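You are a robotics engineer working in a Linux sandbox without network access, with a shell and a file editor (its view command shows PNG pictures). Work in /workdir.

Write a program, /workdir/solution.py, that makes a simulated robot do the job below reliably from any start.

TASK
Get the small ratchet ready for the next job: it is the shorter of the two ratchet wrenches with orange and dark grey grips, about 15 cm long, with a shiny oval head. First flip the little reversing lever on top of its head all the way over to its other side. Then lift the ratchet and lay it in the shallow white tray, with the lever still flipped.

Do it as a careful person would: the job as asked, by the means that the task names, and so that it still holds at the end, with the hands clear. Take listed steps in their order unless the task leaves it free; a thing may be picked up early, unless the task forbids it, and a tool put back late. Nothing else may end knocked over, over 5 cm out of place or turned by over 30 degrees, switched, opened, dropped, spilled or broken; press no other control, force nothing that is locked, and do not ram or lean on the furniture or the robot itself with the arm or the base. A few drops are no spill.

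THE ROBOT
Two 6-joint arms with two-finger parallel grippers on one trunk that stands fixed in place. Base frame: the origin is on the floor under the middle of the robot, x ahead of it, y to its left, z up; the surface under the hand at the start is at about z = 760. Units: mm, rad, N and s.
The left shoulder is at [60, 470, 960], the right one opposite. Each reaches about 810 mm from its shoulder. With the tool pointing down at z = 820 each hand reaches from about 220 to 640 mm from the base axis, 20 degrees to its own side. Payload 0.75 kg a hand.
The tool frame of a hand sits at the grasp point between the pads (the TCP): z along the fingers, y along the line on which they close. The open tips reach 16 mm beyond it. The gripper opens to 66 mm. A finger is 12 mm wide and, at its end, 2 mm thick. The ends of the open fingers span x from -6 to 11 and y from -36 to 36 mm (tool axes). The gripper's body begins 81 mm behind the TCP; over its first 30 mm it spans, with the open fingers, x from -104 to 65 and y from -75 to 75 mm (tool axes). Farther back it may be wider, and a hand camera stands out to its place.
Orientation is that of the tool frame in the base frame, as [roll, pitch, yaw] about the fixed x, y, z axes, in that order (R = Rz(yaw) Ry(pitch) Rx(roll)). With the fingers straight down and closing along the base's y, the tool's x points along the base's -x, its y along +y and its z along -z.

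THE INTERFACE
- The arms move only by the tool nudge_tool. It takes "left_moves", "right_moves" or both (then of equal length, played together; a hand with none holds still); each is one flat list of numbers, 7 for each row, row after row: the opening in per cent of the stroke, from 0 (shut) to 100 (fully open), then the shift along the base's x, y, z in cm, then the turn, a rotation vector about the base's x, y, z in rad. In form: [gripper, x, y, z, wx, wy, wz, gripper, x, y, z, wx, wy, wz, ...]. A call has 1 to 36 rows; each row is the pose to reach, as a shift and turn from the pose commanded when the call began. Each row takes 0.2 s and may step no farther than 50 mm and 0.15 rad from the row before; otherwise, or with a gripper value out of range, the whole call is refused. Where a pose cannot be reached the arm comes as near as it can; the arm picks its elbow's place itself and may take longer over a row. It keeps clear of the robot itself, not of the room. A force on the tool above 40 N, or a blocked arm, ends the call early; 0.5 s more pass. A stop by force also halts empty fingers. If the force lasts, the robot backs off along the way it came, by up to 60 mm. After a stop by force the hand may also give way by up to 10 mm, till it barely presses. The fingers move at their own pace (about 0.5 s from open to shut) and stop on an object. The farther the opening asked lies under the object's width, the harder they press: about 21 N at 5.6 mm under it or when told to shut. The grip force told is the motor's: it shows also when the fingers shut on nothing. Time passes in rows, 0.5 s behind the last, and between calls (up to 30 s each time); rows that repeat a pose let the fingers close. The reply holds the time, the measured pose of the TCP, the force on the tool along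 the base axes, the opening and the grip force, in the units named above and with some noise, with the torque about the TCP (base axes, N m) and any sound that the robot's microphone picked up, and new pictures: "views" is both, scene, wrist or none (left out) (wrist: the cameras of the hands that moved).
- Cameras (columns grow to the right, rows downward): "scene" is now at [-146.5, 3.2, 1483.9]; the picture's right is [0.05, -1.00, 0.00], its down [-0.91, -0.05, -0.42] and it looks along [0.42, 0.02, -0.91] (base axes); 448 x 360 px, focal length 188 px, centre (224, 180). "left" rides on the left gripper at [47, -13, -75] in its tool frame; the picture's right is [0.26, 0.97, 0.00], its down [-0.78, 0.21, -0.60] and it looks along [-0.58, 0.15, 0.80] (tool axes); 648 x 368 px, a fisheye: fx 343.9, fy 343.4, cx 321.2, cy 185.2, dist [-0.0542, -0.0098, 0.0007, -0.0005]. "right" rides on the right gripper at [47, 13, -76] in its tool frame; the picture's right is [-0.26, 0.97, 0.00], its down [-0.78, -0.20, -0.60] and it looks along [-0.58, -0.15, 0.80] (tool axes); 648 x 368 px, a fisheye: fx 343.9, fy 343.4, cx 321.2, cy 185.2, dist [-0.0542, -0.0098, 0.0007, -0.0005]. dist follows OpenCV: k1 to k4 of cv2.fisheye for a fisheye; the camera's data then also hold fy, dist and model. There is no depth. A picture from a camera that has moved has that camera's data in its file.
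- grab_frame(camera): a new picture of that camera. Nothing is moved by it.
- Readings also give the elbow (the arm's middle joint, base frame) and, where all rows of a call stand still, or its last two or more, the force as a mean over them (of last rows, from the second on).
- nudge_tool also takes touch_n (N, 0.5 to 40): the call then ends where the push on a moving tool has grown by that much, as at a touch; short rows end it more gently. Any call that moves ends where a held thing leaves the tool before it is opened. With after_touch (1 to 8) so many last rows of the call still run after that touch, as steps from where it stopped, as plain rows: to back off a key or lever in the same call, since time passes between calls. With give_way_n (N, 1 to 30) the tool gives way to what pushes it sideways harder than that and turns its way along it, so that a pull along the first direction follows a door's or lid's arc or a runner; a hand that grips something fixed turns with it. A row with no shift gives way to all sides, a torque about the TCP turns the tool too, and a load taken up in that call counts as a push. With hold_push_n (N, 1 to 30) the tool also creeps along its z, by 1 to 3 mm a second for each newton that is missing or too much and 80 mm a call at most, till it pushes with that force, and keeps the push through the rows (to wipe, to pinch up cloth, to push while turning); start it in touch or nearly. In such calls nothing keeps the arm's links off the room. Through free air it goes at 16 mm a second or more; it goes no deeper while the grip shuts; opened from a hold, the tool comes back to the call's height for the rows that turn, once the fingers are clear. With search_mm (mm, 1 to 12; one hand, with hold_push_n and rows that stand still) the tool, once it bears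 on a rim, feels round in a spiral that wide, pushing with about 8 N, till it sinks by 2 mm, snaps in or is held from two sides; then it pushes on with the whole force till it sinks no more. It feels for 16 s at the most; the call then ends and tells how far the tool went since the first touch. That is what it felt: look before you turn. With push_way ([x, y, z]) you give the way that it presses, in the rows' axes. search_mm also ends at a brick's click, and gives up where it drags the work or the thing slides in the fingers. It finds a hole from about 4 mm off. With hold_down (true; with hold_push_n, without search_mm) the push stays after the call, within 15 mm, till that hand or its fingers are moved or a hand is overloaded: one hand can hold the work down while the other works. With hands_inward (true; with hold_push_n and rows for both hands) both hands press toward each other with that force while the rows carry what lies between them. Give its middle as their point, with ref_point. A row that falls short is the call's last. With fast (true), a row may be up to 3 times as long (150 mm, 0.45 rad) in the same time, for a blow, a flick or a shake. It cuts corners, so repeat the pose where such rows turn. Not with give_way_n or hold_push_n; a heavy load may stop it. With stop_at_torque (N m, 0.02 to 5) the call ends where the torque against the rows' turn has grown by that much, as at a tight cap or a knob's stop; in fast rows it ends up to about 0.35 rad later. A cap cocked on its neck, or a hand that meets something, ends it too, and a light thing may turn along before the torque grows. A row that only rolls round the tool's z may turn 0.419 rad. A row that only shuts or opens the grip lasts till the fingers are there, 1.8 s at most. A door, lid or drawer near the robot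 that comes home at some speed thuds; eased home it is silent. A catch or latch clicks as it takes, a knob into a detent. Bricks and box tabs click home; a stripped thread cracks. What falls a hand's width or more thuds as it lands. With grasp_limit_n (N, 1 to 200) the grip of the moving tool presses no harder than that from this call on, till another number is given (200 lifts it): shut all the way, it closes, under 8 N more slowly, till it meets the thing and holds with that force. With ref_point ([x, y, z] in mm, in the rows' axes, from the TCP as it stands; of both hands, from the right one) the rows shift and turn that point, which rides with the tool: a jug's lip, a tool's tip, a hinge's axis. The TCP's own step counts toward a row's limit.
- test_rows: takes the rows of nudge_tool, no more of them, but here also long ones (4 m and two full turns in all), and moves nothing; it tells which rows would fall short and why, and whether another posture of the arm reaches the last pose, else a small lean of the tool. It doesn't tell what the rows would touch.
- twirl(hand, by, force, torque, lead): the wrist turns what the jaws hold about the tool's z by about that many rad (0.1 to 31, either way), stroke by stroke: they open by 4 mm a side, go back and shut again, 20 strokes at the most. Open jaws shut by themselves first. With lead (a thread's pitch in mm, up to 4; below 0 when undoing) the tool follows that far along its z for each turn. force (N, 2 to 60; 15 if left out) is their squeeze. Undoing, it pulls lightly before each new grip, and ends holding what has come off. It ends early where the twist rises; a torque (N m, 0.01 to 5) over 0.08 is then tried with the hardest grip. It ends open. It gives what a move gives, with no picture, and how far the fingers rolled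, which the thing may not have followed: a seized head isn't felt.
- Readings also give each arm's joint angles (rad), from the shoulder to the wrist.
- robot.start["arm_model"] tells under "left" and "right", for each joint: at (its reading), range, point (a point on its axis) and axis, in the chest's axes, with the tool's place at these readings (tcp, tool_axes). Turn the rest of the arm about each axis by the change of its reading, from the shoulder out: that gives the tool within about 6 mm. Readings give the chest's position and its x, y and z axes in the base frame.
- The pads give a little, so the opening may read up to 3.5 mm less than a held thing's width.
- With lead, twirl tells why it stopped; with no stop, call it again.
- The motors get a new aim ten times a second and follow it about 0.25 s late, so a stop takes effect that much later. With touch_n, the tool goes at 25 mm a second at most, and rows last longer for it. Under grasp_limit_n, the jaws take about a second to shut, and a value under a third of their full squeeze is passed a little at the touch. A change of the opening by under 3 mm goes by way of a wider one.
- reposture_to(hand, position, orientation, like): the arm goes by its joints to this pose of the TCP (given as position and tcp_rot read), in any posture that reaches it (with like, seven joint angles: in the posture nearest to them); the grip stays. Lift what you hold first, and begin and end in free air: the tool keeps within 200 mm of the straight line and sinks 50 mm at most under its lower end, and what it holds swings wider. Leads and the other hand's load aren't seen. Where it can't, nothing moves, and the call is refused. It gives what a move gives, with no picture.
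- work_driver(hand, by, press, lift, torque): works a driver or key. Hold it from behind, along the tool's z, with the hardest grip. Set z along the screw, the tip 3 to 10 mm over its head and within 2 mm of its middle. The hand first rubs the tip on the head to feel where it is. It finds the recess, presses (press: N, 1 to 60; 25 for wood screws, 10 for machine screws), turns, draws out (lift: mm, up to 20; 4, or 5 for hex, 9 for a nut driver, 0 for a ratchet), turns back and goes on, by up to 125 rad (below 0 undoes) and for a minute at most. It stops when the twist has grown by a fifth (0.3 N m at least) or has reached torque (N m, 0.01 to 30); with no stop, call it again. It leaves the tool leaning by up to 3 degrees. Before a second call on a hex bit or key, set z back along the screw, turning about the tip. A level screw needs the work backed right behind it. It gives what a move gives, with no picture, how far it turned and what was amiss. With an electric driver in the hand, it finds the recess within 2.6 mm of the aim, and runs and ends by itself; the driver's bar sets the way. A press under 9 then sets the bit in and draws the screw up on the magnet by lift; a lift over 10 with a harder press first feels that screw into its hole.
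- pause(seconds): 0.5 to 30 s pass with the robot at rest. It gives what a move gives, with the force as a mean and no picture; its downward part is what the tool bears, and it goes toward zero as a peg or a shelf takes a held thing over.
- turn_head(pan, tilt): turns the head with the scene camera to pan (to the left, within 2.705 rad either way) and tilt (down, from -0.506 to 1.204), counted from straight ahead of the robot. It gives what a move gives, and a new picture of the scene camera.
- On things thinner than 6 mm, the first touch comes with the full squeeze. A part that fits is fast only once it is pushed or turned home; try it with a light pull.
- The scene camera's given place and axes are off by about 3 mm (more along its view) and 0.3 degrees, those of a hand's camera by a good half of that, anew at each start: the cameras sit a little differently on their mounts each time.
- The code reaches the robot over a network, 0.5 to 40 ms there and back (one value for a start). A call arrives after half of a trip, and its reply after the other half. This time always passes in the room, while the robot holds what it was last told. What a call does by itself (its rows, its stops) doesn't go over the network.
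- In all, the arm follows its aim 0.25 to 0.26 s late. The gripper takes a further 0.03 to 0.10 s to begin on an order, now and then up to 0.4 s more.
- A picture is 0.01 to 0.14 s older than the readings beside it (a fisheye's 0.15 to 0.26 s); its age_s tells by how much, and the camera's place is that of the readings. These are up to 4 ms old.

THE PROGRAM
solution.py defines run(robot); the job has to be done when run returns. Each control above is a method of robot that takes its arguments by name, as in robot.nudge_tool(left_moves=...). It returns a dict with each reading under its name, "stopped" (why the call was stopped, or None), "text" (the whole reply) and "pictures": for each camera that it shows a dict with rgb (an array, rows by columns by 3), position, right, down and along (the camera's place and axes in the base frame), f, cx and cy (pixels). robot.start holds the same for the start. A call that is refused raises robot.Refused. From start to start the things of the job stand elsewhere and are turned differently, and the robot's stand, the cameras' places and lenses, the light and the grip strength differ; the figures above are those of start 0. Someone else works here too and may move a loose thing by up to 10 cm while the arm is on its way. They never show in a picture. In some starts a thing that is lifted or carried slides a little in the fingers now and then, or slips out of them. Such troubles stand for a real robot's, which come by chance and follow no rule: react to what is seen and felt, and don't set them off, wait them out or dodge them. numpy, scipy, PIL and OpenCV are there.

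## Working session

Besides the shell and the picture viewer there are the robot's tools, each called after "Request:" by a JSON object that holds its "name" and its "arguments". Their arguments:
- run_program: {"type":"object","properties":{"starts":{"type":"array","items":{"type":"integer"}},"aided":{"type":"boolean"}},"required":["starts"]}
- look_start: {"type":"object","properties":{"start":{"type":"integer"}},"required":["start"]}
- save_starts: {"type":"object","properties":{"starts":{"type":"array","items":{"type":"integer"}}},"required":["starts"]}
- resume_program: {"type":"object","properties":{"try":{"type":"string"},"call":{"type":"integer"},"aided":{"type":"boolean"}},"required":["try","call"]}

Start 0 reads:
t: 0.0
left_position: [460.2, 290.3, 990.6]
left_tcp_rot: [3.137, -0.009, 3.141]
left_ft_force: [-0.8, 0.1, -1.1]
left_torque: [-0.02, -0.04, -0.01]
left_gripper_width: 65.8
left_grip_force: 0.0
left_joint angles: [0.422, 0.293, 0.0, 1.412, 0.0, 1.449, 0.422]
left_elbow: [189.7, 411.8, 1227.9]
right_position: [398.9, -125.6, 967.3]
right_tcp_rot: [-3.131, -0.007, 3.141]
right_ft_force: [-0.7, 0.5, -0.5]
right_torque: [-0.02, -0.04, -0.02]
right_gripper_width: 66.3
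right_grip_force: 0.1
right_joint angles: [0.794, 0.464, 0.0, 1.222, -0.002, 1.468, 0.792]
right_elbow: [191.6, -335.5, 1201.0]
chest position: [-0.0, -0.1, 960.0]
chest axes: [[1.0, 0.0, 0.0], [0.0, 1.0, 0.0], [0.0, 0.0, 1.0]]
head pan, tilt: [0.052, 1.136]
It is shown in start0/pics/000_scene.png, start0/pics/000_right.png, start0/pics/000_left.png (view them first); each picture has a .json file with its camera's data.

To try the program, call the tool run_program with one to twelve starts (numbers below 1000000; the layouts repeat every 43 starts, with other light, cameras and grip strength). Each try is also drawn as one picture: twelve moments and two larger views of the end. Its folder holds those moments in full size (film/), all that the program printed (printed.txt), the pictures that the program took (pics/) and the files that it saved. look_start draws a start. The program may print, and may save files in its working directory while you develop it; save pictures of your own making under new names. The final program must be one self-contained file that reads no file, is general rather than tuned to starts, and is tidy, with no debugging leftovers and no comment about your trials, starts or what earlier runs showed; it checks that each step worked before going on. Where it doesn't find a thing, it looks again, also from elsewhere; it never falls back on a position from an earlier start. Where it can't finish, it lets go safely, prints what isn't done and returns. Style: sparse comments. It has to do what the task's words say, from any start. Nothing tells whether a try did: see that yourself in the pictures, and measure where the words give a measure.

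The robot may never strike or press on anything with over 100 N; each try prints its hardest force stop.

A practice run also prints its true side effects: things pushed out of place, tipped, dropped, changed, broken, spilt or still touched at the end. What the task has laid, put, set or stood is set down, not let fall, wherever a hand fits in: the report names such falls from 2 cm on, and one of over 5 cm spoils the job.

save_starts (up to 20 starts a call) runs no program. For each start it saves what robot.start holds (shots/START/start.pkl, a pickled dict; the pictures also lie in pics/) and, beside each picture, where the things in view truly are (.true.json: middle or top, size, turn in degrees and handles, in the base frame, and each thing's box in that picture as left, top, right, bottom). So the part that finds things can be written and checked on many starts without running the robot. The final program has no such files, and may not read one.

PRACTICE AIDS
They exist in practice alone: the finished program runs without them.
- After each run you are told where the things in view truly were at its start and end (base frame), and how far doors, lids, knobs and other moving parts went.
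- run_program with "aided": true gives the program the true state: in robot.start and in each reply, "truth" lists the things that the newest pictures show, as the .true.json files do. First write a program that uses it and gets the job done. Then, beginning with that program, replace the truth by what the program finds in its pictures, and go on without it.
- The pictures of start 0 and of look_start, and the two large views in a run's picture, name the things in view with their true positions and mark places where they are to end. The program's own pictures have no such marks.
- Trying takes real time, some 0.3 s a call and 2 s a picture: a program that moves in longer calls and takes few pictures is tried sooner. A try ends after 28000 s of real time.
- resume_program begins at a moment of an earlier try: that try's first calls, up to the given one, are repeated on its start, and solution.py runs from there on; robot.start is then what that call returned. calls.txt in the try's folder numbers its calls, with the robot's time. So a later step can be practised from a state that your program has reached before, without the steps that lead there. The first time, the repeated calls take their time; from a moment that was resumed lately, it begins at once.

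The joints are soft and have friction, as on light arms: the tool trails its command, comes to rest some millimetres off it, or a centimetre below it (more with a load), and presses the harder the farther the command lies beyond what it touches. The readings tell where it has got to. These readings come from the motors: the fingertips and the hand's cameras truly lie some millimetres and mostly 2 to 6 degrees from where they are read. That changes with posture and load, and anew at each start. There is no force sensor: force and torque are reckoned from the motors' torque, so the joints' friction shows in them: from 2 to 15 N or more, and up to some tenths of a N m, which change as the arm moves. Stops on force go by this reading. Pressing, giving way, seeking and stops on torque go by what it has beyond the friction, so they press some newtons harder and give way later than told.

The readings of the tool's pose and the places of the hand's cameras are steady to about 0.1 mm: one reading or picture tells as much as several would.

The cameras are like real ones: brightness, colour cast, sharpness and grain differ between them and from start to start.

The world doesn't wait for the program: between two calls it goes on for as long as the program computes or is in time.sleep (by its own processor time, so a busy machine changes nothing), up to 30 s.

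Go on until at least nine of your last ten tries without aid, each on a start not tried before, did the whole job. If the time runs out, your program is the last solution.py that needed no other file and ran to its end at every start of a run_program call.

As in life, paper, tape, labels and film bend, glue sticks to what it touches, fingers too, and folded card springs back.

```bash
cd /workdir; ls -laR . | head -50; cat start0/pics/*.json; nproc; free -g; python3 -c "import cv2, scipy, numpy; print(cv2.__version__, scipy.__version__, numpy.__version__)"; pip list 2>/dev/null
```

```text
.:
total 16
drwxr-xr-x  4 agent agent 4096 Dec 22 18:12 .
drwxr-xr-x 22 root  root  4096 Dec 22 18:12 ..
drwxr-xr-x  2 agent agent 4096 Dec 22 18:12 pics
drwxr-xr-x  3 agent agent 4096 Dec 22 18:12 start0

./pics:
total 8
drwxr-xr-x 2 agent agent 4096 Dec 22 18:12 .
drwxr-xr-x 4 agent agent 4096 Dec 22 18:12 ..

./start0:
total 12
drwxr-xr-x 3 agent agent 4096 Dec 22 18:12 .
drwxr-xr-x 4 agent agent 4096 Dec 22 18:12 ..
drwxr-xr-x 2 agent agent 4096 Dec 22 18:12 pics

./start0/pics:
total 1004
drwxr-xr-x 2 agent agent   4096 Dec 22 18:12 .
drwxr-xr-x 3 agent agent   4096 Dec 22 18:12 ..
-rw-r--r-- 1 agent agent    274 Jan  1  1970 000_left.json
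-rw-r--r-- 1 agent agent 404655 Jan  1  1970 000_left.png
-rw-r--r-- 1 agent agent    276 Jan  1  1970 000_right.json
-rw-r--r-- 1 agent agent 358972 Jan  1  1970 000_right.png
-rw-r--r-- 1 agent agent    193 Jan  1  1970 000_scene.json
-rw-r--r-- 1 agent agent 240575 Jan  1  1970 000_scene.png
{"position": [413.6, 277.6, 1065.0], "right": [-0.2569, 0.9664, 0.0066], "down": [0.7816, 0.2037, 0.5897], "along": [0.5685, 0.1567, -0.8076], "f": 343.9, "cx": 321.2, "cy": 185.2, "fy": 343.4, "dist": [-0.0542, -0.0098, 0.0007, -0.0005], "model": "fisheye", "age_s": 0.162}{"position": [352.3, -111.4, 1042.4], "right": [0.2544, 0.967, -0.0131], "down": [0.7808, -0.1975, 0.5928], "along": [0.5707, -0.1611, -0.8053], "f": 343.9, "cx": 321.2, "cy": 185.2, "fy": 343.4, "dist": [-0.0542, -0.0098, 0.0007, -0.0005], "model": "fisheye", "age_s": 0.238}{"position": [-146.5, 3.2, 1483.9], "right": [0.0532, -0.9986, 0.0], "down": [-0.9059, -0.0483, -0.4206], "along": [0.42, 0.0224, -0.9072], "f": 188.0, "cx": 224.0, "cy": 180.0, "age_s": 0.025}2
               total        used        free      shared  buff/cache   available
Mem:               3           0           3           0           0           3
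Swap:              0           0           0
4.12.0 1.16.1 2.3.5
```

View /workdir/start0/pics/000_scene.png

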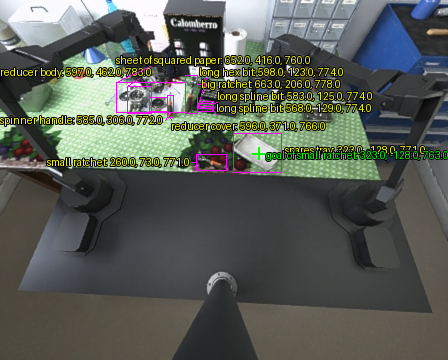

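View /workdir/start0/pics/000_right.png

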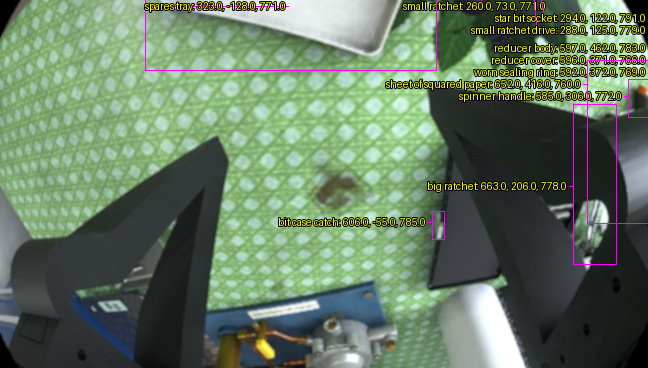

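View /workdir/start0/pics/000_left.png

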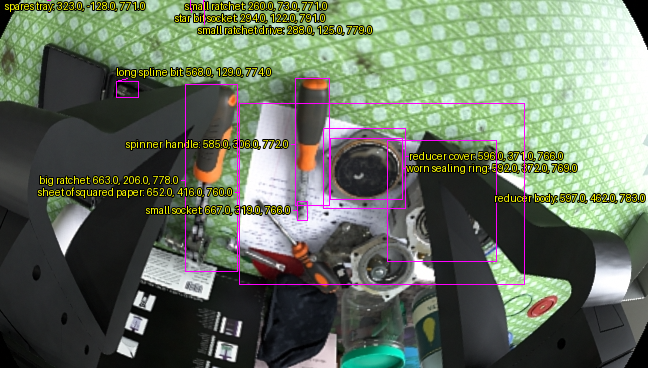

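Request:
{"name": "save_starts", "arguments": {"starts": [0,1,2,3,4,5,6,7,8,9,10,11,12,13,14,15,16,17,18,19]}}

```text
shots/0: start.pkl, pics/000_scene.true.json, pics/000_right.true.json, pics/000_left.true.json
shots/1: start.pkl, pics/000_scene.true.json, pics/000_right.true.json, pics/000_left.true.json
shots/2: start.pkl, pics/000_scene.true.json, pics/000_right.true.json, pics/000_left.true.json
shots/3: start.pkl, pics/000_scene.true.json, pics/000_right.true.json, pics/000_left.true.json
shots/4: start.pkl, pics/000_scene.true.json, pics/000_right.true.json, pics/000_left.true.json
shots/5: start.pkl, pics/000_scene.true.json, pics/000_right.true.json, pics/000_left.true.json
shots/6: start.pkl, pics/000_scene.true.json, pics/000_right.true.json, pics/000_left.true.json
shots/7: start.pkl, pics/000_scene.true.json, pics/000_right.true.json, pics/000_left.true.json
shots/8: start.pkl, pics/000_scene.true.json, pics/000_right.true.json, pics/000_left.true.json
shots/9: start.pkl, pics/000_scene.true.json, pics/000_right.true.json, pics/000_left.true.json
shots/10: start.pkl, pics/000_scene.true.json, pics/000_right.true.json, pics/000_left.true.json
shots/11: start.pkl, pics/000_scene.true.json, pics/000_right.true.json, pics/000_left.true.json
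shots/12: start.pkl, pics/000_scene.true.json, pics/000_right.true.json, pics/000_left.true.json
shots/13: start.pkl, pics/000_scene.true.json, pics/000_right.true.json, pics/000_left.true.json
shots/14: start.pkl, pics/000_scene.true.json, pics/000_right.true.json, pics/000_left.true.json
shots/15: start.pkl, pics/000_scene.true.json, pics/000_right.true.json, pics/000_left.true.json
shots/16: start.pkl, pics/000_scene.true.json, pics/000_right.true.json, pics/000_left.true.json
shots/17: start.pkl, pics/000_scene.true.json, pics/000_right.true.json, pics/000_left.true.json
shots/18: start.pkl, pics/000_scene.true.json, pics/000_right.true.json, pics/000_left.true.json
shots/19: start.pkl, pics/000_scene.true.json, pics/000_right.true.json, pics/000_left.true.json
```

Request:
{"name": "look_start", "arguments": {"start": 1}}

```text
t: 0.0
left_position: [397.9, 213.1, 990.9]
left_tcp_rot: [3.133, -0.01, 3.14]
left_ft_force: [0.6, 0.1, 0.3]
left_torque: [0.0, -0.03, 0.0]
left_gripper_width: 65.9
left_grip_force: 0.1
left_joint angles: [0.649, 0.246, 0.0, 1.478, 0.0, 1.431, 0.648]
left_elbow: [161.5, 390.3, 1236.6]
right_position: [319.5, -152.3, 1038.5]
right_tcp_rot: [-3.134, -0.007, -3.14]
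right_ft_force: [-0.3, 0.2, 0.6]
right_torque: [0.05, -0.03, 0.01]
right_gripper_width: 65.7
right_grip_force: 0.1
right_joint angles: [0.885, 0.18, 0.0, 1.412, 0.002, 1.559, 0.881]
right_elbow: [129.1, -384.8, 1245.1]
chest position: [0.1, 0.0, 959.8]
chest axes: [[1.0, 0.0, 0.0], [0.0, 1.0, 0.0], [0.0, 0.0, 1.0]]
head pan, tilt: [0.002, 1.061]
pictures: runs/002_start1/pics/000_scene.png, runs/002_start1/pics/000_right.png, runs/002_start1/pics/000_left.png
```

```bash
cd /workdir; ls -la shots/0 shots/0/pics; cat shots/0/pics/000_scene.true.json; echo; python3 -c "
import pickle
d=pickle.load(open('shots/0/start.pkl','rb'))
for k,v in d.items():
    if k=='pictures':
        for c,p in v.items(): print(c,{a:(b if a!='rgb' else b.shape) for a,b in p.items()})
    else: print(k,repr(v))
"
```

```text
shots/0:
total 1888
drwxr-xr-x  3 agent agent    4096 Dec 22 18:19 .
drwxr-xr-x 22 agent agent    4096 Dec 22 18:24 ..
drwxr-xr-x  2 agent agent    4096 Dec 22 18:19 pics
-rw-r--r--  1 agent agent 1919532 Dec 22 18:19 start.pkl

shots/0/pics:
total 996
drwxr-xr-x 2 agent agent   4096 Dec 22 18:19 .
drwxr-xr-x 3 agent agent   4096 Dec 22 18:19 ..
-rw-r--r-- 1 agent agent    274 Jan  1  1970 000_left.json
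-rw-r--r-- 1 agent agent 393577 Jan  1  1970 000_left.png
-rw-r--r-- 1 agent agent   2921 Jan  1  1970 000_left.true.json
-rw-r--r-- 1 agent agent    276 Jan  1  1970 000_right.json
-rw-r--r-- 1 agent agent 351079 Jan  1  1970 000_right.png
-rw-r--r-- 1 agent agent   2893 Jan  1  1970 000_right.true.json
-rw-r--r-- 1 agent agent    193 Jan  1  1970 000_scene.json
-rw-r--r-- 1 agent agent 236757 Jan  1  1970 000_scene.png
-rw-r--r-- 1 agent agent   2859 Jan  1  1970 000_scene.true.json
{"time_s": 0.0, "things": [{"name": "small ratchet", "centre": [260.0, 73.0, 771.0], "size": [144.0, 25.0, 21.0], "yaw": -114.0, "tilt": 28, "foot_top_z": [756.0, 786.0], "box": [196, 154, 226, 170]}, {"name": "spares tray", "top": [323.0, -128.0, 763.0], "size": [174.0, 94.0], "yaw": -125.0}, {"name": "spares tray", "centre": [323.0, -128.0, 771.0], "size": [190.0, 110.0, 22.0], "yaw": -125.0, "tilt": 0, "foot_top_z": [760.0, 782.0], "box": [233, 133, 281, 172]}, {"name": "spinner handle", "centre": [585.0, 306.0, 772.0], "size": [29.0, 29.0, 153.0], "yaw": 100.0, "tilt": 94, "foot_top_z": [750.0, 793.0], "box": [167, 95, 173, 117]}, {"name": "worn sealing ring", "centre": [592.0, 372.0, 769.0], "size": [77.0, 77.0, 4.0], "yaw": -90.0, "tilt": 0, "foot_top_z": [767.0, 770.0]}, {"name": "reducer cover", "centre": [596.0, 371.0, 766.0], "size": [96.0, 96.0, 12.0], "yaw": -90.0, "tilt": 0, "foot_top_z": [760.0, 772.0], "box": [149, 97, 167, 111]}, {"name": "bit case catch", "centre": [606.0, -55.0, 785.0], "handles": [[606.0, -58.0, 798.0]], "moves": "turns", "axis": [0.98, -0.21, 0.0], "pivot": [607.0, -52.0, 775.0], "now": -0.0, "shut_open": [0.0, 25.0]}, {"name": "long spline bit", "centre": [568.0, 129.0, 774.0], "size": [75.0, 12.0, 10.0], "yaw": -102.0, "tilt": 0, "foot_top_z": [769.0,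 779.0], "box": [197, 106, 212, 111]}, {"name": "long spline bit", "centre": [583.0, 125.0, 774.0], "size": [75.0, 12.0, 10.0], "yaw": -102.0, "tilt": 0, "foot_top_z": [769.0, 779.0], "box": [198, 103, 213, 108]}, {"name": "big ratchet", "centre": [663.0, 206.0, 778.0], "size": [250.0, 39.0, 33.0], "yaw": 177.0, "tilt": 101, "foot_top_z": [753.0, 804.0], "box": [185, 75, 197, 113]}, {"name": "long hex bit", "centre": [598.0, 123.0, 774.0], "size": [75.0, 12.0, 10.0], "yaw": -102.0, "tilt": 0, "foot_top_z": [769.0, 779.0], "box": [199, 101, 213, 106]}, {"name": "small socket", "centre": [667.0, 319.0, 766.0], "size": [12.0, 12.0, 25.0], "yaw": 100.0, "tilt": 94, "foot_top_z": [759.0, 774.0]}, {"name": "star bit socket", "centre": [294.0, 122.0, 791.0], "size": [12.0, 12.0, 28.0], "yaw": -114.0, "tilt": 28, "foot_top_z": [776.0, 806.0]}, {"name": "reducer body", "centre": [597.0, 462.0, 783.0], "size": [109.0, 155.0, 45.0], "yaw": -90.0, "tilt": 0, "foot_top_z": [760.0, 805.0], "box": [127, 86, 151, 113]}, {"name": "small ratchet drive", "centre": [288.0, 125.0, 779.0], "moves": "turns", "axis": [0.42, -0.19, 0.89], "pivot": [286.0, 126.0, 776.0], "now": 0.0, "shut_open": [0.0, 360.0]}, {"name": "sheet of squared paper", "centre": [652.0, 416.0, 760.0], "corners": [[755.0, 251.0, 760.0], [755.0, 581.0, 760.0], [549.0, 581.0, 760.0], [549.0, 251.0, 760.0]], "top_z": 760.0, "own_corners": [[549.0, 581.0, 760.0], [549.0, 251.0, 760.0], [755.0, 251.0, 760.0], [755.0, 581.0, 760.0]], "lies_open": 1.0, "box": [116, 82, 185, 112]}]}
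stopped None
text 't: 0.0\nleft_position: [460.2, 290.3, 990.6]\nleft_tcp_rot: [3.137, -0.009, 3.141]\nleft_ft_force: [-0.8, 0.1, -1.1]\nleft_torque: [-0.02, -0.04, -0.01]\nleft_gripper_width: 65.8\nleft_grip_force: 0.0\nleft_joint angles: [0.422, 0.293, 0.0, 1.412, 0.0, 1.449, 0.422]\nleft_elbow: [189.7, 411.8, 1227.9]\nright_position: [398.9, -125.6, 967.3]\nright_tcp_rot: [-3.131, -0.007, 3.141]\nright_ft_force: [-0.7, 0.5, -0.5]\nright_torque: [-0.02, -0.04, -0.02]\nright_gripper_width: 66.3\nright_grip_force: 0.1\nright_joint angles: [0.794, 0.464, 0.0, 1.222, -0.002, 1.468, 0.792]\nright_elbow: [191.6, -335.5, 1201.0]\nchest position: [-0.0, -0.1, 960.0]\nchest axes: [[1.0, 0.0, 0.0], [0.0, 1.0, 0.0], [0.0, 0.0, 1.0]]\nhead pan, tilt: [0.052, 1.136]'
t 0.0
left_position [460.2, 290.3, 990.6]
left_tcp_rot [3.137, -0.009, 3.141]
left_ft_force [-0.8, 0.1, -1.1]
left_torque [-0.02, -0.04, -0.01]
left_gripper_width 65.8
left_grip_force 0.0
left_joint angles [0.422, 0.293, 0.0, 1.412, 0.0, 1.449, 0.422]
left_elbow [189.7, 411.8, 1227.9]
right_position [398.9, -125.6, 967.3]
right_tcp_rot [-3.131, -0.007, 3.141]
right_ft_force [-0.7, 0.5, -0.5]
right_torque [-0.02, -0.04, -0.02]
right_gripper_width 66.3
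right_grip_force 0.1
right_joint angles [0.794, 0.464, 0.0, 1.222, -0.002, 1.468, 0.792]
right_elbow [191.6, -335.5, 1201.0]
chest position [-0.0, -0.1, 960.0]
chest axes [[1.0, 0.0, 0.0], [0.0, 1.0, 0.0], [0.0, 0.0, 1.0]]
head pan, tilt [0.052, 1.136]
scene {'position': array([-146.5,    3.2, 1483.9]), 'right': array([ 0.0532, -0.9986,  0.    ]), 'down': array([-0.9059, -0.0483, -0.4206]), 'along': array([ 0.42  ,  0.0224, -0.9072]), 'f': 188.0, 'cx': 224.0, 'cy': 180.0, 'age_s': 0.025, 'rgb': (360, 448, 3)}
right {'position': array([ 352.3, -111.4, 1042.4]), 'right': array([ 0.2544,  0.967 , -0.0131]), 'down': array([ 0.7808, -0.1975,  0.5928]), 'along': array([ 0.5707, -0.1611, -0.8053]), 'f': 343.9, 'cx': 321.2, 'cy': 185.2, 'fy': 343.4, 'dist': array([-0.0542, -0.0098,  0.0007, -0.0005]), 'model': 'fisheye', 'age_s': 0.238, 'rgb': (368, 648, 3)}
left {'position': array([ 413.6,  277.6, 1065. ]), 'right': array([-0.2569,  0.9664,  0.0066]), 'down': array([0.7816, 0.2037, 0.5897]), 'along': array([ 0.5685,  0.1567, -0.8076]), 'f': 343.9, 'cx': 321.2, 'cy': 185.2, 'fy': 343.4, 'dist': array([-0.0542, -0.0098,  0.0007, -0.0005]), 'model': 'fisheye', 'age_s': 0.162, 'rgb': (368, 648, 3)}
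arm_model {'left': {'at': [0.42202, 0.29304, 0.0, 1.41127, -0.0007, 1.44845, 0.42185], 'range': [[-3.05433, 3.05433], [-1.81514, 1.22173], [0.0, 0.0], [0.03491, 3.10669], [-3.05433, 3.05433], [-1.8326, 2.19911], [-3.05433, 3.05433]], 'point': [[60.0, 470.0, -48.0], [60.0, 470.0, 0.0], [60.0, 470.0, 0.0], [191.1, 411.2, 270.0], [371.9, 330.0, 243.4], [462.3, 289.4, 230.1], [461.3, 289.9, 125.4]], 'axis': [[0.0, 0.0, -1.0], [0.4096, 0.9123, 0.0], [0.0, 0.0, 0.0], [0.4096, 0.9123, 0.0], [-0.9042, 0.4059, 0.133], [0.4096, 0.9122, 0.0007], [0.0099, -0.0051, 0.9999]], 'slides': [False, False, False, False, False, False, False], 'tcp': [460.4, 290.4, 30.4], 'tool_axes': [[-1.0, -0.0007, 0.0091], [-0.0006, 1.0, 0.0052], [-0.0091, 0.0051, -0.9999]]}, 'right': {'at': [0.79447, 0.46478, 0.0, 1.22138, -0.00192, 1.46852, 0.79308], 'range': [[-3.05433, 3.05433], [-1.81514, 1.22173], [0.0, 0.0], [0.03491, 3.10669], [-3.05433, 3.05433], [-1.8326, 2.19911], [-3.05433, 3.05433]], 'point': [[60.0, -470.0, -48.1], [60.0, -470.0, 0.0], [60.0, -470.0, 0.0], [191.5, -336.1, 241.5], [330.7, -194.3, 218.5], [400.3, -123.5, 207.0], [399.5, -124.6, 102.2]], 'axis': [[0.0, 0.0, 1.0], [-0.7135, 0.7007, 0.0], [0.0, 0.0, 0.0], [-0.7135, 0.7007, 0.0], [0.6961, 0.7087, -0.115], [-0.7136, 0.7005, -0.002], [-0.0077, -0.0107, -0.9999]], 'slides': [False, False, False, False, False, False, False], 'tcp': [398.9, -125.6, 7.2], 'tool_axes': [[-1.0, -0.0007, 0.0069], [-0.0008, 0.9999, -0.0107], [-0.0069, -0.0107, -0.9999]]}}
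```

Request:
{"name": "save_starts", "arguments": {"starts": [20,21,22,23,24,25,26,27,28,29,30,31,32,33,34,35,36,37,38,39]}}

```text
shots/20: start.pkl, pics/000_scene.true.json, pics/000_right.true.json, pics/000_left.true.json
shots/21: start.pkl, pics/000_scene.true.json, pics/000_right.true.json, pics/000_left.true.json
shots/22: start.pkl, pics/000_scene.true.json, pics/000_right.true.json, pics/000_left.true.json
shots/23: start.pkl, pics/000_scene.true.json, pics/000_right.true.json, pics/000_left.true.json
shots/24: start.pkl, pics/000_scene.true.json, pics/000_right.true.json, pics/000_left.true.json
shots/25: start.pkl, pics/000_scene.true.json, pics/000_right.true.json, pics/000_left.true.json
shots/26: start.pkl, pics/000_scene.true.json, pics/000_right.true.json, pics/000_left.true.json
shots/27: start.pkl, pics/000_scene.true.json, pics/000_right.true.json, pics/000_left.true.json
shots/28: start.pkl, pics/000_scene.true.json, pics/000_right.true.json, pics/000_left.true.json
shots/29: start.pkl, pics/000_scene.true.json, pics/000_right.true.json, pics/000_left.true.json
shots/30: start.pkl, pics/000_scene.true.json, pics/000_right.true.json, pics/000_left.true.json
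shots/31: start.pkl, pics/000_scene.true.json, pics/000_right.true.json, pics/000_left.true.json
shots/32: start.pkl, pics/000_scene.true.json, pics/000_right.true.json, pics/000_left.true.json
shots/33: start.pkl, pics/000_scene.true.json, pics/000_right.true.json, pics/000_left.true.json
shots/34: start.pkl, pics/000_scene.true.json, pics/000_right.true.json, pics/000_left.true.json
shots/35: start.pkl, pics/000_scene.true.json, pics/000_right.true.json, pics/000_left.true.json
shots/36: start.pkl, pics/000_scene.true.json, pics/000_right.true.json, pics/000_left.true.json
shots/37: start.pkl, pics/000_scene.true.json, pics/000_right.true.json, pics/000_left.true.json
shots/38: start.pkl, pics/000_scene.true.json, pics/000_right.true.json, pics/000_left.true.json
shots/39: start.pkl, pics/000_scene.true.json, pics/000_right.true.json, pics/000_left.true.json
```

Request:
{"name": "save_starts", "arguments": {"starts": [40,41,42,43,44,45]}}

```text
shots/40: start.pkl, pics/000_scene.true.json, pics/000_right.true.json, pics/000_left.true.json
shots/41: start.pkl, pics/000_scene.true.json, pics/000_right.true.json, pics/000_left.true.json
shots/42: start.pkl, pics/000_scene.true.json, pics/000_right.true.json, pics/000_left.true.json
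shots/43: start.pkl, pics/000_scene.true.json, pics/000_right.true.json, pics/000_left.true.json
shots/44: start.pkl, pics/000_scene.true.json, pics/000_right.true.json, pics/000_left.true.json
shots/45: start.pkl, pics/000_scene.true.json, pics/000_right.true.json, pics/000_left.true.json
```

```bash
cd /workdir; python3 -c "
import json,pickle
for s in range(46):
    T={}
    for c in ['scene','left','right']:
        for t in json.load(open(f'shots/{s}/pics/000_{c}.true.json'))['things']:
            T.setdefault(t['name']+('_top' if 'top' in t else ''),t)
    d=pickle.load(open(f'shots/{s}/start.pkl','rb'))
    r=T.get('small ratchet');tr=T.get('spares tray');b=T.get('big ratchet')
    print(s,r and (r['centre'],r['yaw'],r['tilt'],r['size']),'| tray',tr and (tr['centre'],tr['yaw']),'| big',b and (b['centre'],b['yaw'],b['tilt']), [k for k in T if 'lever' in k or 'small ratchet ' in k or 'socket' in k])
"
```

```text
0 ([260.0, 73.0, 771.0], -114.0, 28, [144.0, 25.0, 21.0]) | tray ([323.0, -128.0, 771.0], -125.0) | big ([663.0, 206.0, 778.0], 177.0, 101) ['small socket', 'star bit socket', 'small ratchet drive']
1 ([395.0, 74.0, 771.0], -179.0, 28, [144.0, 25.0, 21.0]) | tray ([441.0, -108.0, 771.0], 76.0) | big ([713.0, 256.0, 778.0], 177.0, 101) ['star bit socket', 'small ratchet drive']
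2 ([293.0, 14.0, 771.0], -160.0, 28, [144.0, 25.0, 21.0]) | tray ([404.0, -169.0, 771.0], -81.0) | big ([663.0, 206.0, 778.0], 177.0, 101) ['star bit socket', 'small ratchet drive']
3 ([286.0, 164.0, 771.0], -155.0, 28, [144.0, 25.0, 21.0]) | tray ([444.0, -61.0, 771.0], 176.0) | big ([663.0, 306.0, 778.0], 177.0, 101) ['star bit socket', 'small ratchet drive', 'small socket']
4 ([490.0, 62.0, 771.0], -27.0, 28, [144.0, 25.0, 21.0]) | tray ([428.0, -201.0, 771.0], 155.0) | big None ['star bit socket', 'small ratchet drive']
5 ([440.0, 123.0, 771.0], 58.0, 28, [144.0, 25.0, 21.0]) | tray ([400.0, -150.0, 771.0], 49.0) | big ([713.0, 256.0, 778.0], 177.0, 101) ['star bit socket']
6 ([277.0, 83.0, 771.0], -170.0, 28, [144.0, 25.0, 21.0]) | tray ([438.0, -192.0, 771.0], 46.0) | big None ['star bit socket', 'small ratchet drive']
7 ([315.0, 61.0, 771.0], 93.0, 28, [144.0, 25.0, 21.0]) | tray ([318.0, -170.0, 771.0], -41.0) | big ([663.0, 206.0, 778.0], 177.0, 101) ['star bit socket', 'small ratchet drive']
8 ([266.0, -28.0, 771.0], -101.0, 28, [144.0, 25.0, 21.0]) | tray ([386.0, -213.0, 771.0], -72.0) | big None ['star bit socket', 'small ratchet drive']
9 ([307.0, 120.0, 771.0], -177.0, 28, [144.0, 25.0, 21.0]) | tray ([450.0, -175.0, 771.0], -73.0) | big ([713.0, 256.0, 778.0], 177.0, 101) ['star bit socket', 'small ratchet drive', 'small socket']
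10 ([474.0, 171.0, 771.0], 166.0, 28, [144.0, 25.0, 21.0]) | tray ([402.0, -179.0, 771.0], -102.0) | big ([713.0, 256.0, 778.0], 177.0, 101) ['star bit socket']
11 ([451.0, 146.0, 771.0], 174.0, 28, [144.0, 25.0, 21.0]) | tray ([311.0, -17.0, 771.0], -109.0) | big ([663.0, 306.0, 778.0], 177.0, 101) []
12 ([346.0, 12.0, 771.0], -91.0, 28, [144.0, 25.0, 21.0]) | tray ([337.0, -182.0, 771.0], 39.0) | big ([663.0, 156.0, 778.0], 177.0, 101) ['star bit socket', 'small ratchet drive']
13 ([254.0, 95.0, 771.0], 96.0, 28, [144.0, 25.0, 21.0]) | tray ([338.0, -159.0, 771.0], -176.0) | big ([663.0, 106.0, 778.0], 177.0, 101) ['star bit socket', 'small ratchet drive']
14 ([393.0, 33.0, 771.0], 147.0, 28, [144.0, 25.0, 21.0]) | tray ([444.0, -135.0, 771.0], -88.0) | big ([663.0, 206.0, 778.0], 177.0, 101) ['star bit socket']
15 ([408.0, 120.0, 771.0], 24.0, 28, [144.0, 25.0, 21.0]) | tray ([412.0, -55.0, 771.0], -139.0) | big ([663.0, 256.0, 778.0], 177.0, 101) ['star bit socket', 'small ratchet drive']
16 ([346.0, 118.0, 771.0], 68.0, 28, [144.0, 25.0, 21.0]) | tray ([455.0, -133.0, 771.0], 108.0) | big ([663.0, 206.0, 778.0], 177.0, 101) ['star bit socket', 'small ratchet drive']
17 ([384.0, 146.0, 771.0], 60.0, 28, [144.0, 25.0, 21.0]) | tray ([467.0, -101.0, 771.0], -2.0) | big None ['star bit socket', 'small ratchet drive']
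18 ([345.0, 89.0, 771.0], -12.0, 28, [144.0, 25.0, 21.0]) | tray ([502.0, -213.0, 771.0], -148.0) | big None ['small ratchet reverse lever', 'star bit socket', 'small ratchet drive']
19 ([367.0, 158.0, 771.0], -92.0, 28, [144.0, 25.0, 21.0]) | tray ([479.0, -171.0, 771.0], 152.0) | big ([763.0, 306.0, 778.0], 177.0, 101) ['star bit socket', 'small ratchet drive']
20 ([319.0, 147.0, 771.0], -98.0, 28, [144.0, 25.0, 21.0]) | tray ([391.0, -142.0, 771.0], 52.0) | big ([713.0, 256.0, 778.0], 177.0, 101) ['star bit socket', 'small ratchet drive', 'small socket']
21 ([382.0, 86.0, 771.0], 30.0, 28, [144.0, 25.0, 21.0]) | tray ([535.0, -190.0, 771.0], -17.0) | big None ['star bit socket', 'small ratchet drive']
22 ([491.0, 37.0, 771.0], -147.0, 28, [144.0, 25.0, 21.0]) | tray ([304.0, -115.0, 771.0], 86.0) | big ([713.0, 256.0, 778.0], 177.0, 101) []
23 ([347.0, -2.0, 771.0], 166.0, 28, [144.0, 25.0, 21.0]) | tray ([302.0, -174.0, 771.0], 88.0) | big None ['star bit socket', 'small ratchet drive']
24 ([477.0, 58.0, 771.0], -74.0, 28, [144.0, 25.0, 21.0]) | tray ([442.0, -135.0, 771.0], -45.0) | big None ['star bit socket', 'small ratchet drive']
25 ([424.0, 179.0, 771.0], -19.0, 28, [144.0, 25.0, 21.0]) | tray ([304.0, -175.0, 771.0], 107.0) | big ([663.0, 206.0, 778.0], 177.0, 101) ['star bit socket', 'small ratchet drive']
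26 ([385.0, 64.0, 771.0], 26.0, 28, [144.0, 25.0, 21.0]) | tray ([352.0, -101.0, 771.0], 179.0) | big None ['star bit socket', 'small ratchet drive']
27 ([435.0, 175.0, 771.0], 76.0, 28, [144.0, 25.0, 21.0]) | tray ([478.0, -125.0, 771.0], -28.0) | big ([713.0, 206.0, 778.0], 177.0, 101) ['star bit socket', 'small ratchet drive', 'small socket']
28 ([428.0, 120.0, 771.0], 112.0, 28, [144.0, 25.0, 21.0]) | tray ([408.0, -118.0, 771.0], -33.0) | big None ['star bit socket']
29 ([485.0, 25.0, 771.0], -172.0, 28, [144.0, 25.0, 21.0]) | tray ([470.0, -187.0, 771.0], -161.0) | big ([713.0, 156.0, 778.0], 177.0, 101) ['star bit socket']
30 ([300.0, 174.0, 771.0], 158.0, 28, [144.0, 25.0, 21.0]) | tray ([371.0, -163.0, 771.0], -172.0) | big ([713.0, 256.0, 778.0], 177.0, 101) ['star bit socket', 'small ratchet drive']
31 ([433.0, 144.0, 771.0], -7.0, 28, [144.0, 25.0, 21.0]) | tray ([396.0, -190.0, 771.0], -136.0) | big None ['star bit socket']
32 ([352.0, 83.0, 771.0], 150.0, 28, [144.0, 25.0, 21.0]) | tray ([311.0, -163.0, 771.0], -151.0) | big ([663.0, 106.0, 778.0], 177.0, 101) ['star bit socket']
33 ([399.0, -10.0, 771.0], 29.0, 28, [144.0, 25.0, 21.0]) | tray ([471.0, -187.0, 771.0], -149.0) | big None ['star bit socket', 'small ratchet drive']
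34 ([437.0, 81.0, 771.0], -97.0, 28, [144.0, 25.0, 21.0]) | tray ([344.0, -193.0, 771.0], 30.0) | big ([713.0, 206.0, 778.0], 177.0, 101) ['star bit socket']
35 ([333.0, 104.0, 771.0], 170.0, 28, [144.0, 25.0, 21.0]) | tray ([355.0, -21.0, 771.0], 10.0) | big ([663.0, 206.0, 778.0], 177.0, 101) ['star bit socket', 'small ratchet drive', 'small socket']
36 ([497.0, 125.0, 771.0], -77.0, 28, [144.0, 25.0, 21.0]) | tray ([440.0, -157.0, 771.0], 166.0) | big ([713.0, 256.0, 778.0], 177.0, 101) ['star bit socket']
37 ([449.0, 100.0, 771.0], 89.0, 28, [144.0, 25.0, 21.0]) | tray ([337.0, -158.0, 771.0], 157.0) | big ([713.0, 156.0, 778.0], 177.0, 101) ['star bit socket']
38 ([433.0, 95.0, 771.0], 146.0, 28, [144.0, 25.0, 21.0]) | tray ([424.0, -148.0, 771.0], 174.0) | big ([663.0, 156.0, 778.0], 177.0, 101) ['star bit socket', 'small socket']
39 ([385.0, 152.0, 771.0], -9.0, 28, [144.0, 25.0, 21.0]) | tray ([461.0, -185.0, 771.0], 173.0) | big ([713.0, 256.0, 778.0], 177.0, 101) ['star bit socket', 'small ratchet drive']
40 ([338.0, 129.0, 771.0], 113.0, 28, [144.0, 25.0, 21.0]) | tray ([363.0, -159.0, 771.0], -137.0) | big ([713.0, 156.0, 778.0], 177.0, 101) ['star bit socket']
41 ([384.0, 107.0, 771.0], -163.0, 28, [144.0, 25.0, 21.0]) | tray ([457.0, -80.0, 771.0], 120.0) | big None ['star bit socket']
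42 ([308.0, 40.0, 771.0], -151.0, 28, [144.0, 25.0, 21.0]) | tray ([336.0, -104.0, 771.0], 22.0) | big ([663.0, 206.0, 778.0], 177.0, 101) ['star bit socket', 'small ratchet drive']
43 ([260.0, 73.0, 771.0], -114.0, 28, [144.0, 25.0, 21.0]) | tray ([323.0, -128.0, 771.0], -125.0) | big ([663.0, 206.0, 778.0], 177.0, 101) ['star bit socket', 'small ratchet drive']
44 ([395.0, 74.0, 771.0], -179.0, 28, [144.0, 25.0, 21.0]) | tray ([441.0, -108.0, 771.0], 76.0) | big None []
45 ([293.0, 14.0, 771.0], -160.0, 28, [144.0, 25.0, 21.0]) | tray ([404.0, -169.0, 771.0], -81.0) | big ([663.0, 206.0, 778.0], 177.0, 101) ['star bit socket', 'small ratchet drive']
```

```bash
cd /workdir; python3 -c "
import json
for c in ['scene','left','right']:
    for t in json.load(open(f'shots/18/pics/000_{c}.true.json'))['things']:
        if 'small ratchet' in t['name'] or 'star' in t['name']: print(c,t)
"
mkdir -p tmp; python3 -c "
import cv2,numpy as np
ims=[cv2.imread(f'shots/{s}/pics/000_scene.png') for s in range(12)]
ims=[cv2.resize(i,(448,360)) for i in ims]
cv2.imwrite('tmp/m.png',np.vstack([np.hstack(ims[i*4:i*4+4]) for i in range(3)]))
"
```

```text
scene {'name': 'small ratchet reverse lever', 'centre': [302.0, 93.0, 764.0], 'moves': 'turns', 'axis': [0.1, 0.45, 0.89], 'pivot': [301.0, 96.0, 766.0], 'now': -25.0, 'shut_open': [-25.0, 25.0]}
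scene {'name': 'small ratchet', 'centre': [345.0, 89.0, 771.0], 'size': [144.0, 25.0, 21.0], 'yaw': -12.0, 'tilt': 28, 'foot_top_z': [756.0, 786.0], 'box': [206, 143, 221, 171]}
scene {'name': 'star bit socket', 'centre': [289.0, 112.0, 791.0], 'size': [12.0, 12.0, 28.0], 'yaw': -12.0, 'tilt': 28, 'foot_top_z': [776.0, 806.0]}
scene {'name': 'small ratchet drive', 'centre': [288.0, 105.0, 779.0], 'moves': 'turns', 'axis': [0.1, 0.45, 0.89], 'pivot': [288.0, 104.0, 776.0], 'now': 0.0, 'shut_open': [0.0, 360.0]}
left {'name': 'small ratchet reverse lever', 'centre': [302.0, 93.0, 764.0], 'moves': 'turns', 'axis': [0.1, 0.45, 0.89], 'pivot': [301.0, 96.0, 766.0], 'now': -25.0, 'shut_open': [-25.0, 25.0]}
left {'name': 'small ratchet', 'centre': [345.0, 89.0, 771.0], 'size': [144.0, 25.0, 21.0], 'yaw': -12.0, 'tilt': 28, 'foot_top_z': [756.0, 786.0], 'box': [247, -30, 350, 107]}
left {'name': 'star bit socket', 'centre': [289.0, 112.0, 791.0], 'size': [12.0, 12.0, 28.0], 'yaw': -12.0, 'tilt': 28, 'foot_top_z': [776.0, 806.0], 'box': [328, -19, 352, -1]}
left {'name': 'small ratchet drive', 'centre': [288.0, 105.0, 779.0], 'moves': 'turns', 'axis': [0.1, 0.45, 0.89], 'pivot': [288.0, 104.0, 776.0], 'now': 0.0, 'shut_open': [0.0, 360.0]}
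right {'name': 'small ratchet reverse lever', 'centre': [302.0, 93.0, 764.0], 'moves': 'turns', 'axis': [0.1, 0.45, 0.89], 'pivot': [301.0, 96.0, 766.0], 'now': -25.0, 'shut_open': [-25.0, 25.0], 'box': [555, -81, 568, -66]}
right {'name': 'small ratchet', 'centre': [345.0, 89.0, 771.0], 'size': [144.0, 25.0, 21.0], 'yaw': -12.0, 'tilt': 28, 'foot_top_z': [756.0, 786.0], 'box': [498, -130, 641, 60]}
right {'name': 'star bit socket', 'centre': [289.0, 112.0, 791.0], 'size': [12.0, 12.0, 28.0], 'yaw': -12.0, 'tilt': 28, 'foot_top_z': [776.0, 806.0], 'box': [556, -106, 613, -54]}
right {'name': 'small ratchet drive', 'centre': [288.0, 105.0, 779.0], 'moves': 'turns', 'axis': [0.1, 0.45, 0.89], 'pivot': [288.0, 104.0, 776.0], 'now': 0.0, 'shut_open': [0.0, 360.0], 'box': [562, -95, 582, -74]}
```

View /workdir/tmp/m.png

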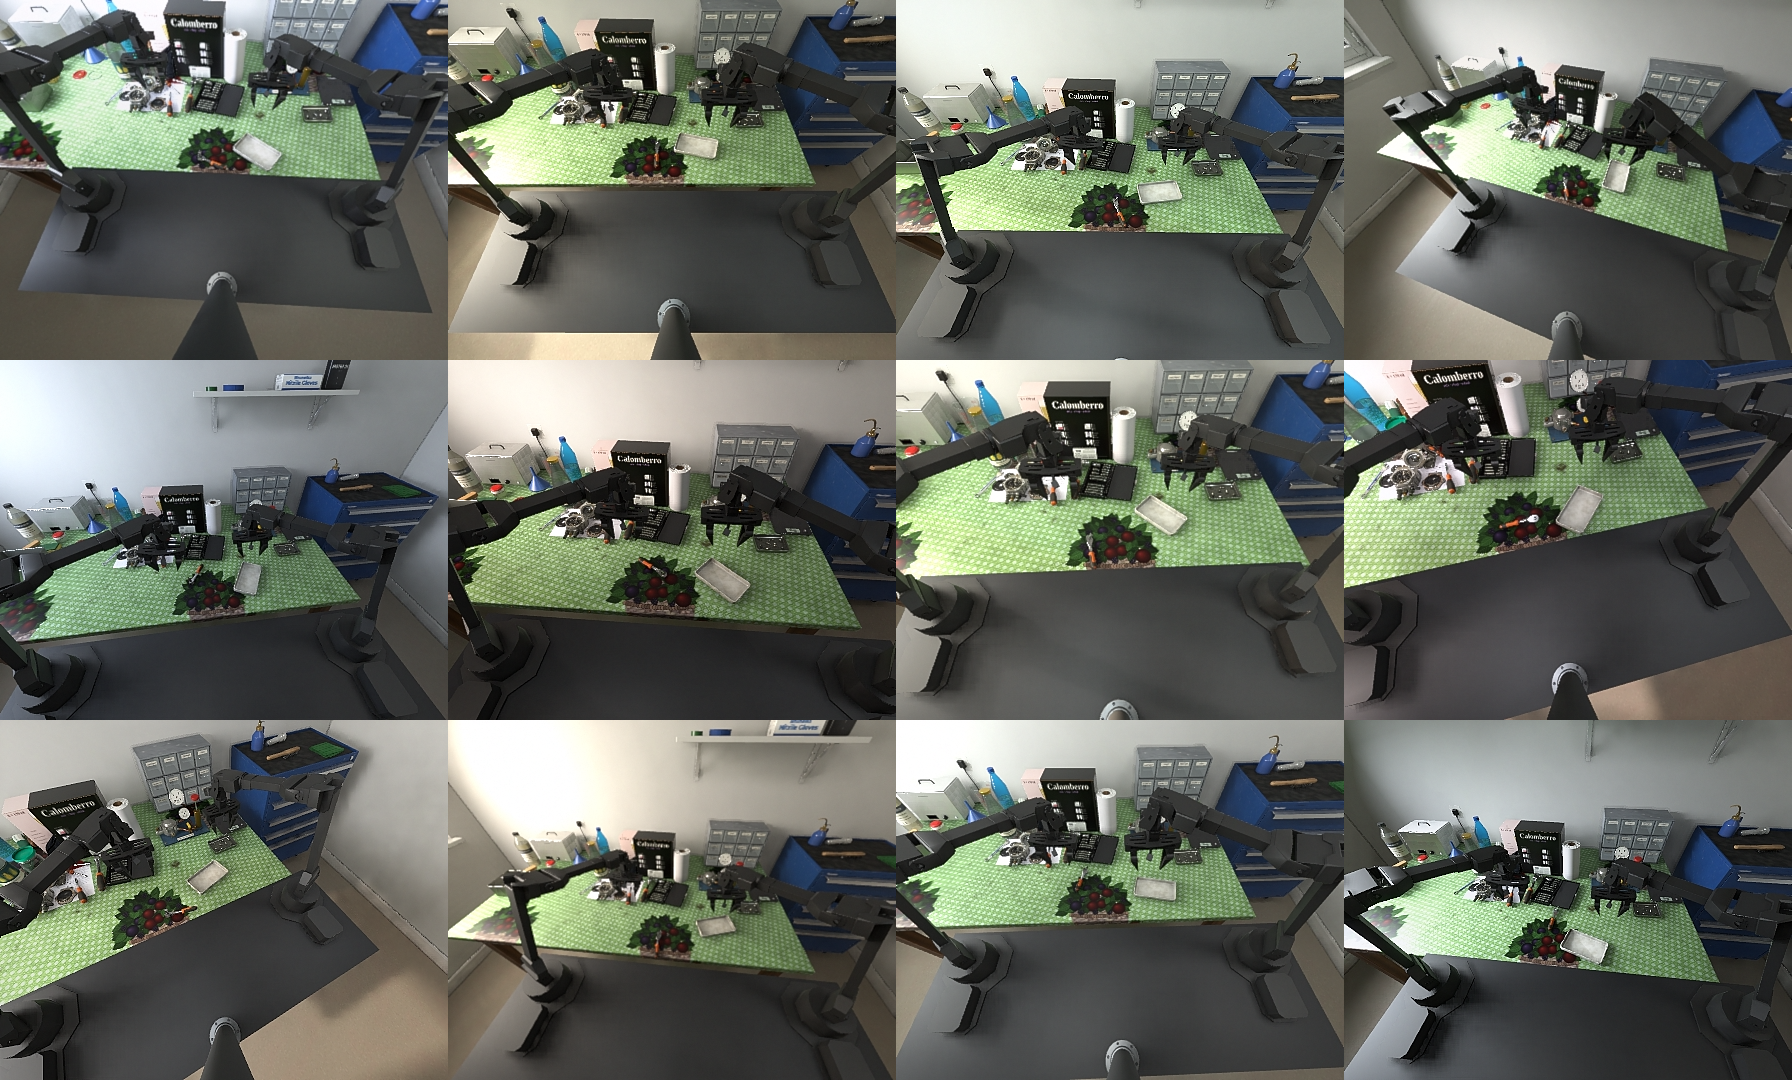

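View /workdir/shots/18/pics/000_left.png

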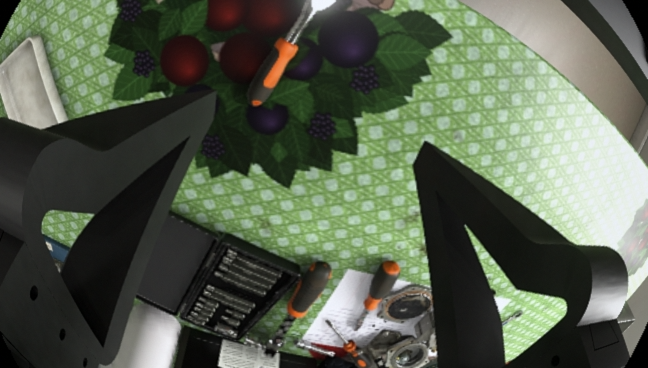

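```bash
mkdir -p /workdir/dev && cd /workdir/dev && cat > base0.py <<'EOF'
import json, pickle
import numpy as np, cv2
from scipy.spatial.transform import Rotation as Rot
np.set_printoptions(precision=2, suppress=True, linewidth=160)

def unit(v):
    v = np.asarray(v, float); return v / np.linalg.norm(v)
def rv(v): return Rot.from_rotvec(v).as_matrix()
def frame(z, x):
    z = unit(z); x = unit(np.asarray(x, float) - np.dot(x, z) * z)
    return np.column_stack([x, np.cross(z, x), z])

class Bot:
    def __init__(s, robot):
        s.r = robot; s.last = robot.start; s.grip = {'left': 100, 'right': 100}; s.log = []
    def pose(s, h):
        return np.array(s.last[h + '_position'], float), Rot.from_euler('xyz', s.last[h + '_tcp_rot']).as_matrix()
    def note(s, r):
        s.last = r
        s.log.append({k: v for k, v in r.items() if k != 'pictures'})
        if r['stopped']: print('STOP', r['stopped'])
        return r
    def go(s, h, p, R, grip=None, step=30., turn=0.12, hold=1, **kw):
        p0, R0 = s.pose(h)
        if grip is not None: s.grip[h] = grip
        d = np.asarray(p) - p0; w = Rot.from_matrix(R @ R0.T).as_rotvec()
        n = int(max(1, np.ceil(np.linalg.norm(d) / step), np.ceil(np.linalg.norm(w) / turn)))
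        rows = []
        for i in list(range(1, n + 1)) + [n] * hold:
            rows += [s.grip[h], *(d * i / n / 10), *(w * i / n)]
        r = s.note(s.r.nudge_tool(**{h + '_moves': [float(x) for x in rows]}, **kw))
        p1, R1 = s.pose(h)
        print(h, 'to', np.asarray(p), 'err', p1 - p, np.degrees(Rot.from_matrix(R1 @ R.T).as_rotvec()), 'q', np.array(r[h + '_joint angles']), 'F', r[h + '_ft_force'], 'w', r[h + '_gripper_width'])
        return r
    def look(s, cam):
        r = s.r.grab_frame(camera=cam)
        s.log.append({k: v for k, v in r.items() if k != 'pictures'})
        return r
def thing(r, name):
    t = r['truth']
    if isinstance(t, dict): t = t['things']
    for x in t:
        if x['name'] == name: return x
EOF
cat > e1.py <<'EOF'
def run(robot):
    b = Bot(robot)
    print(robot.start.keys())
    t = thing(robot.start, 'small ratchet'); print(t)
    c = np.array(t['centre']); a = np.radians(t['yaw']); ax = np.array([np.cos(a), np.sin(a), 0])
    head = c - 55 * ax
    camp = np.array([47, -13, -75.]); along = unit([-0.58, 0.15, 0.80])
    def view(target, R, dist):
        p = target - R @ (camp + along * dist)
        b.go('left', p, R); r = b.go('left', p, R)
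        r = b.look('left'); print(r.keys()); print(r['text'][:300])
    for yaw in (180, 90, 135):
        R = frame([0, 0, -1], [np.cos(np.radians(yaw)), np.sin(np.radians(yaw)), 0])
        view(c, R, 180)
        view(head, R, 150)
    R = frame([0, 0, -1], [0, 1, 0])
    b.go('left', c + [0, 0, 70], R)
    for yaw in (45, 0, -45, -90):
        R = frame([0, 0, -1], [np.cos(np.radians(yaw)), np.sin(np.radians(yaw)), 0])
        view(c, R, 170)
    pickle.dump(b.log, open('log.pkl', 'wb'))
EOF
cat base0.py e1.py > ../solution.py
```

```text
(no output)
```

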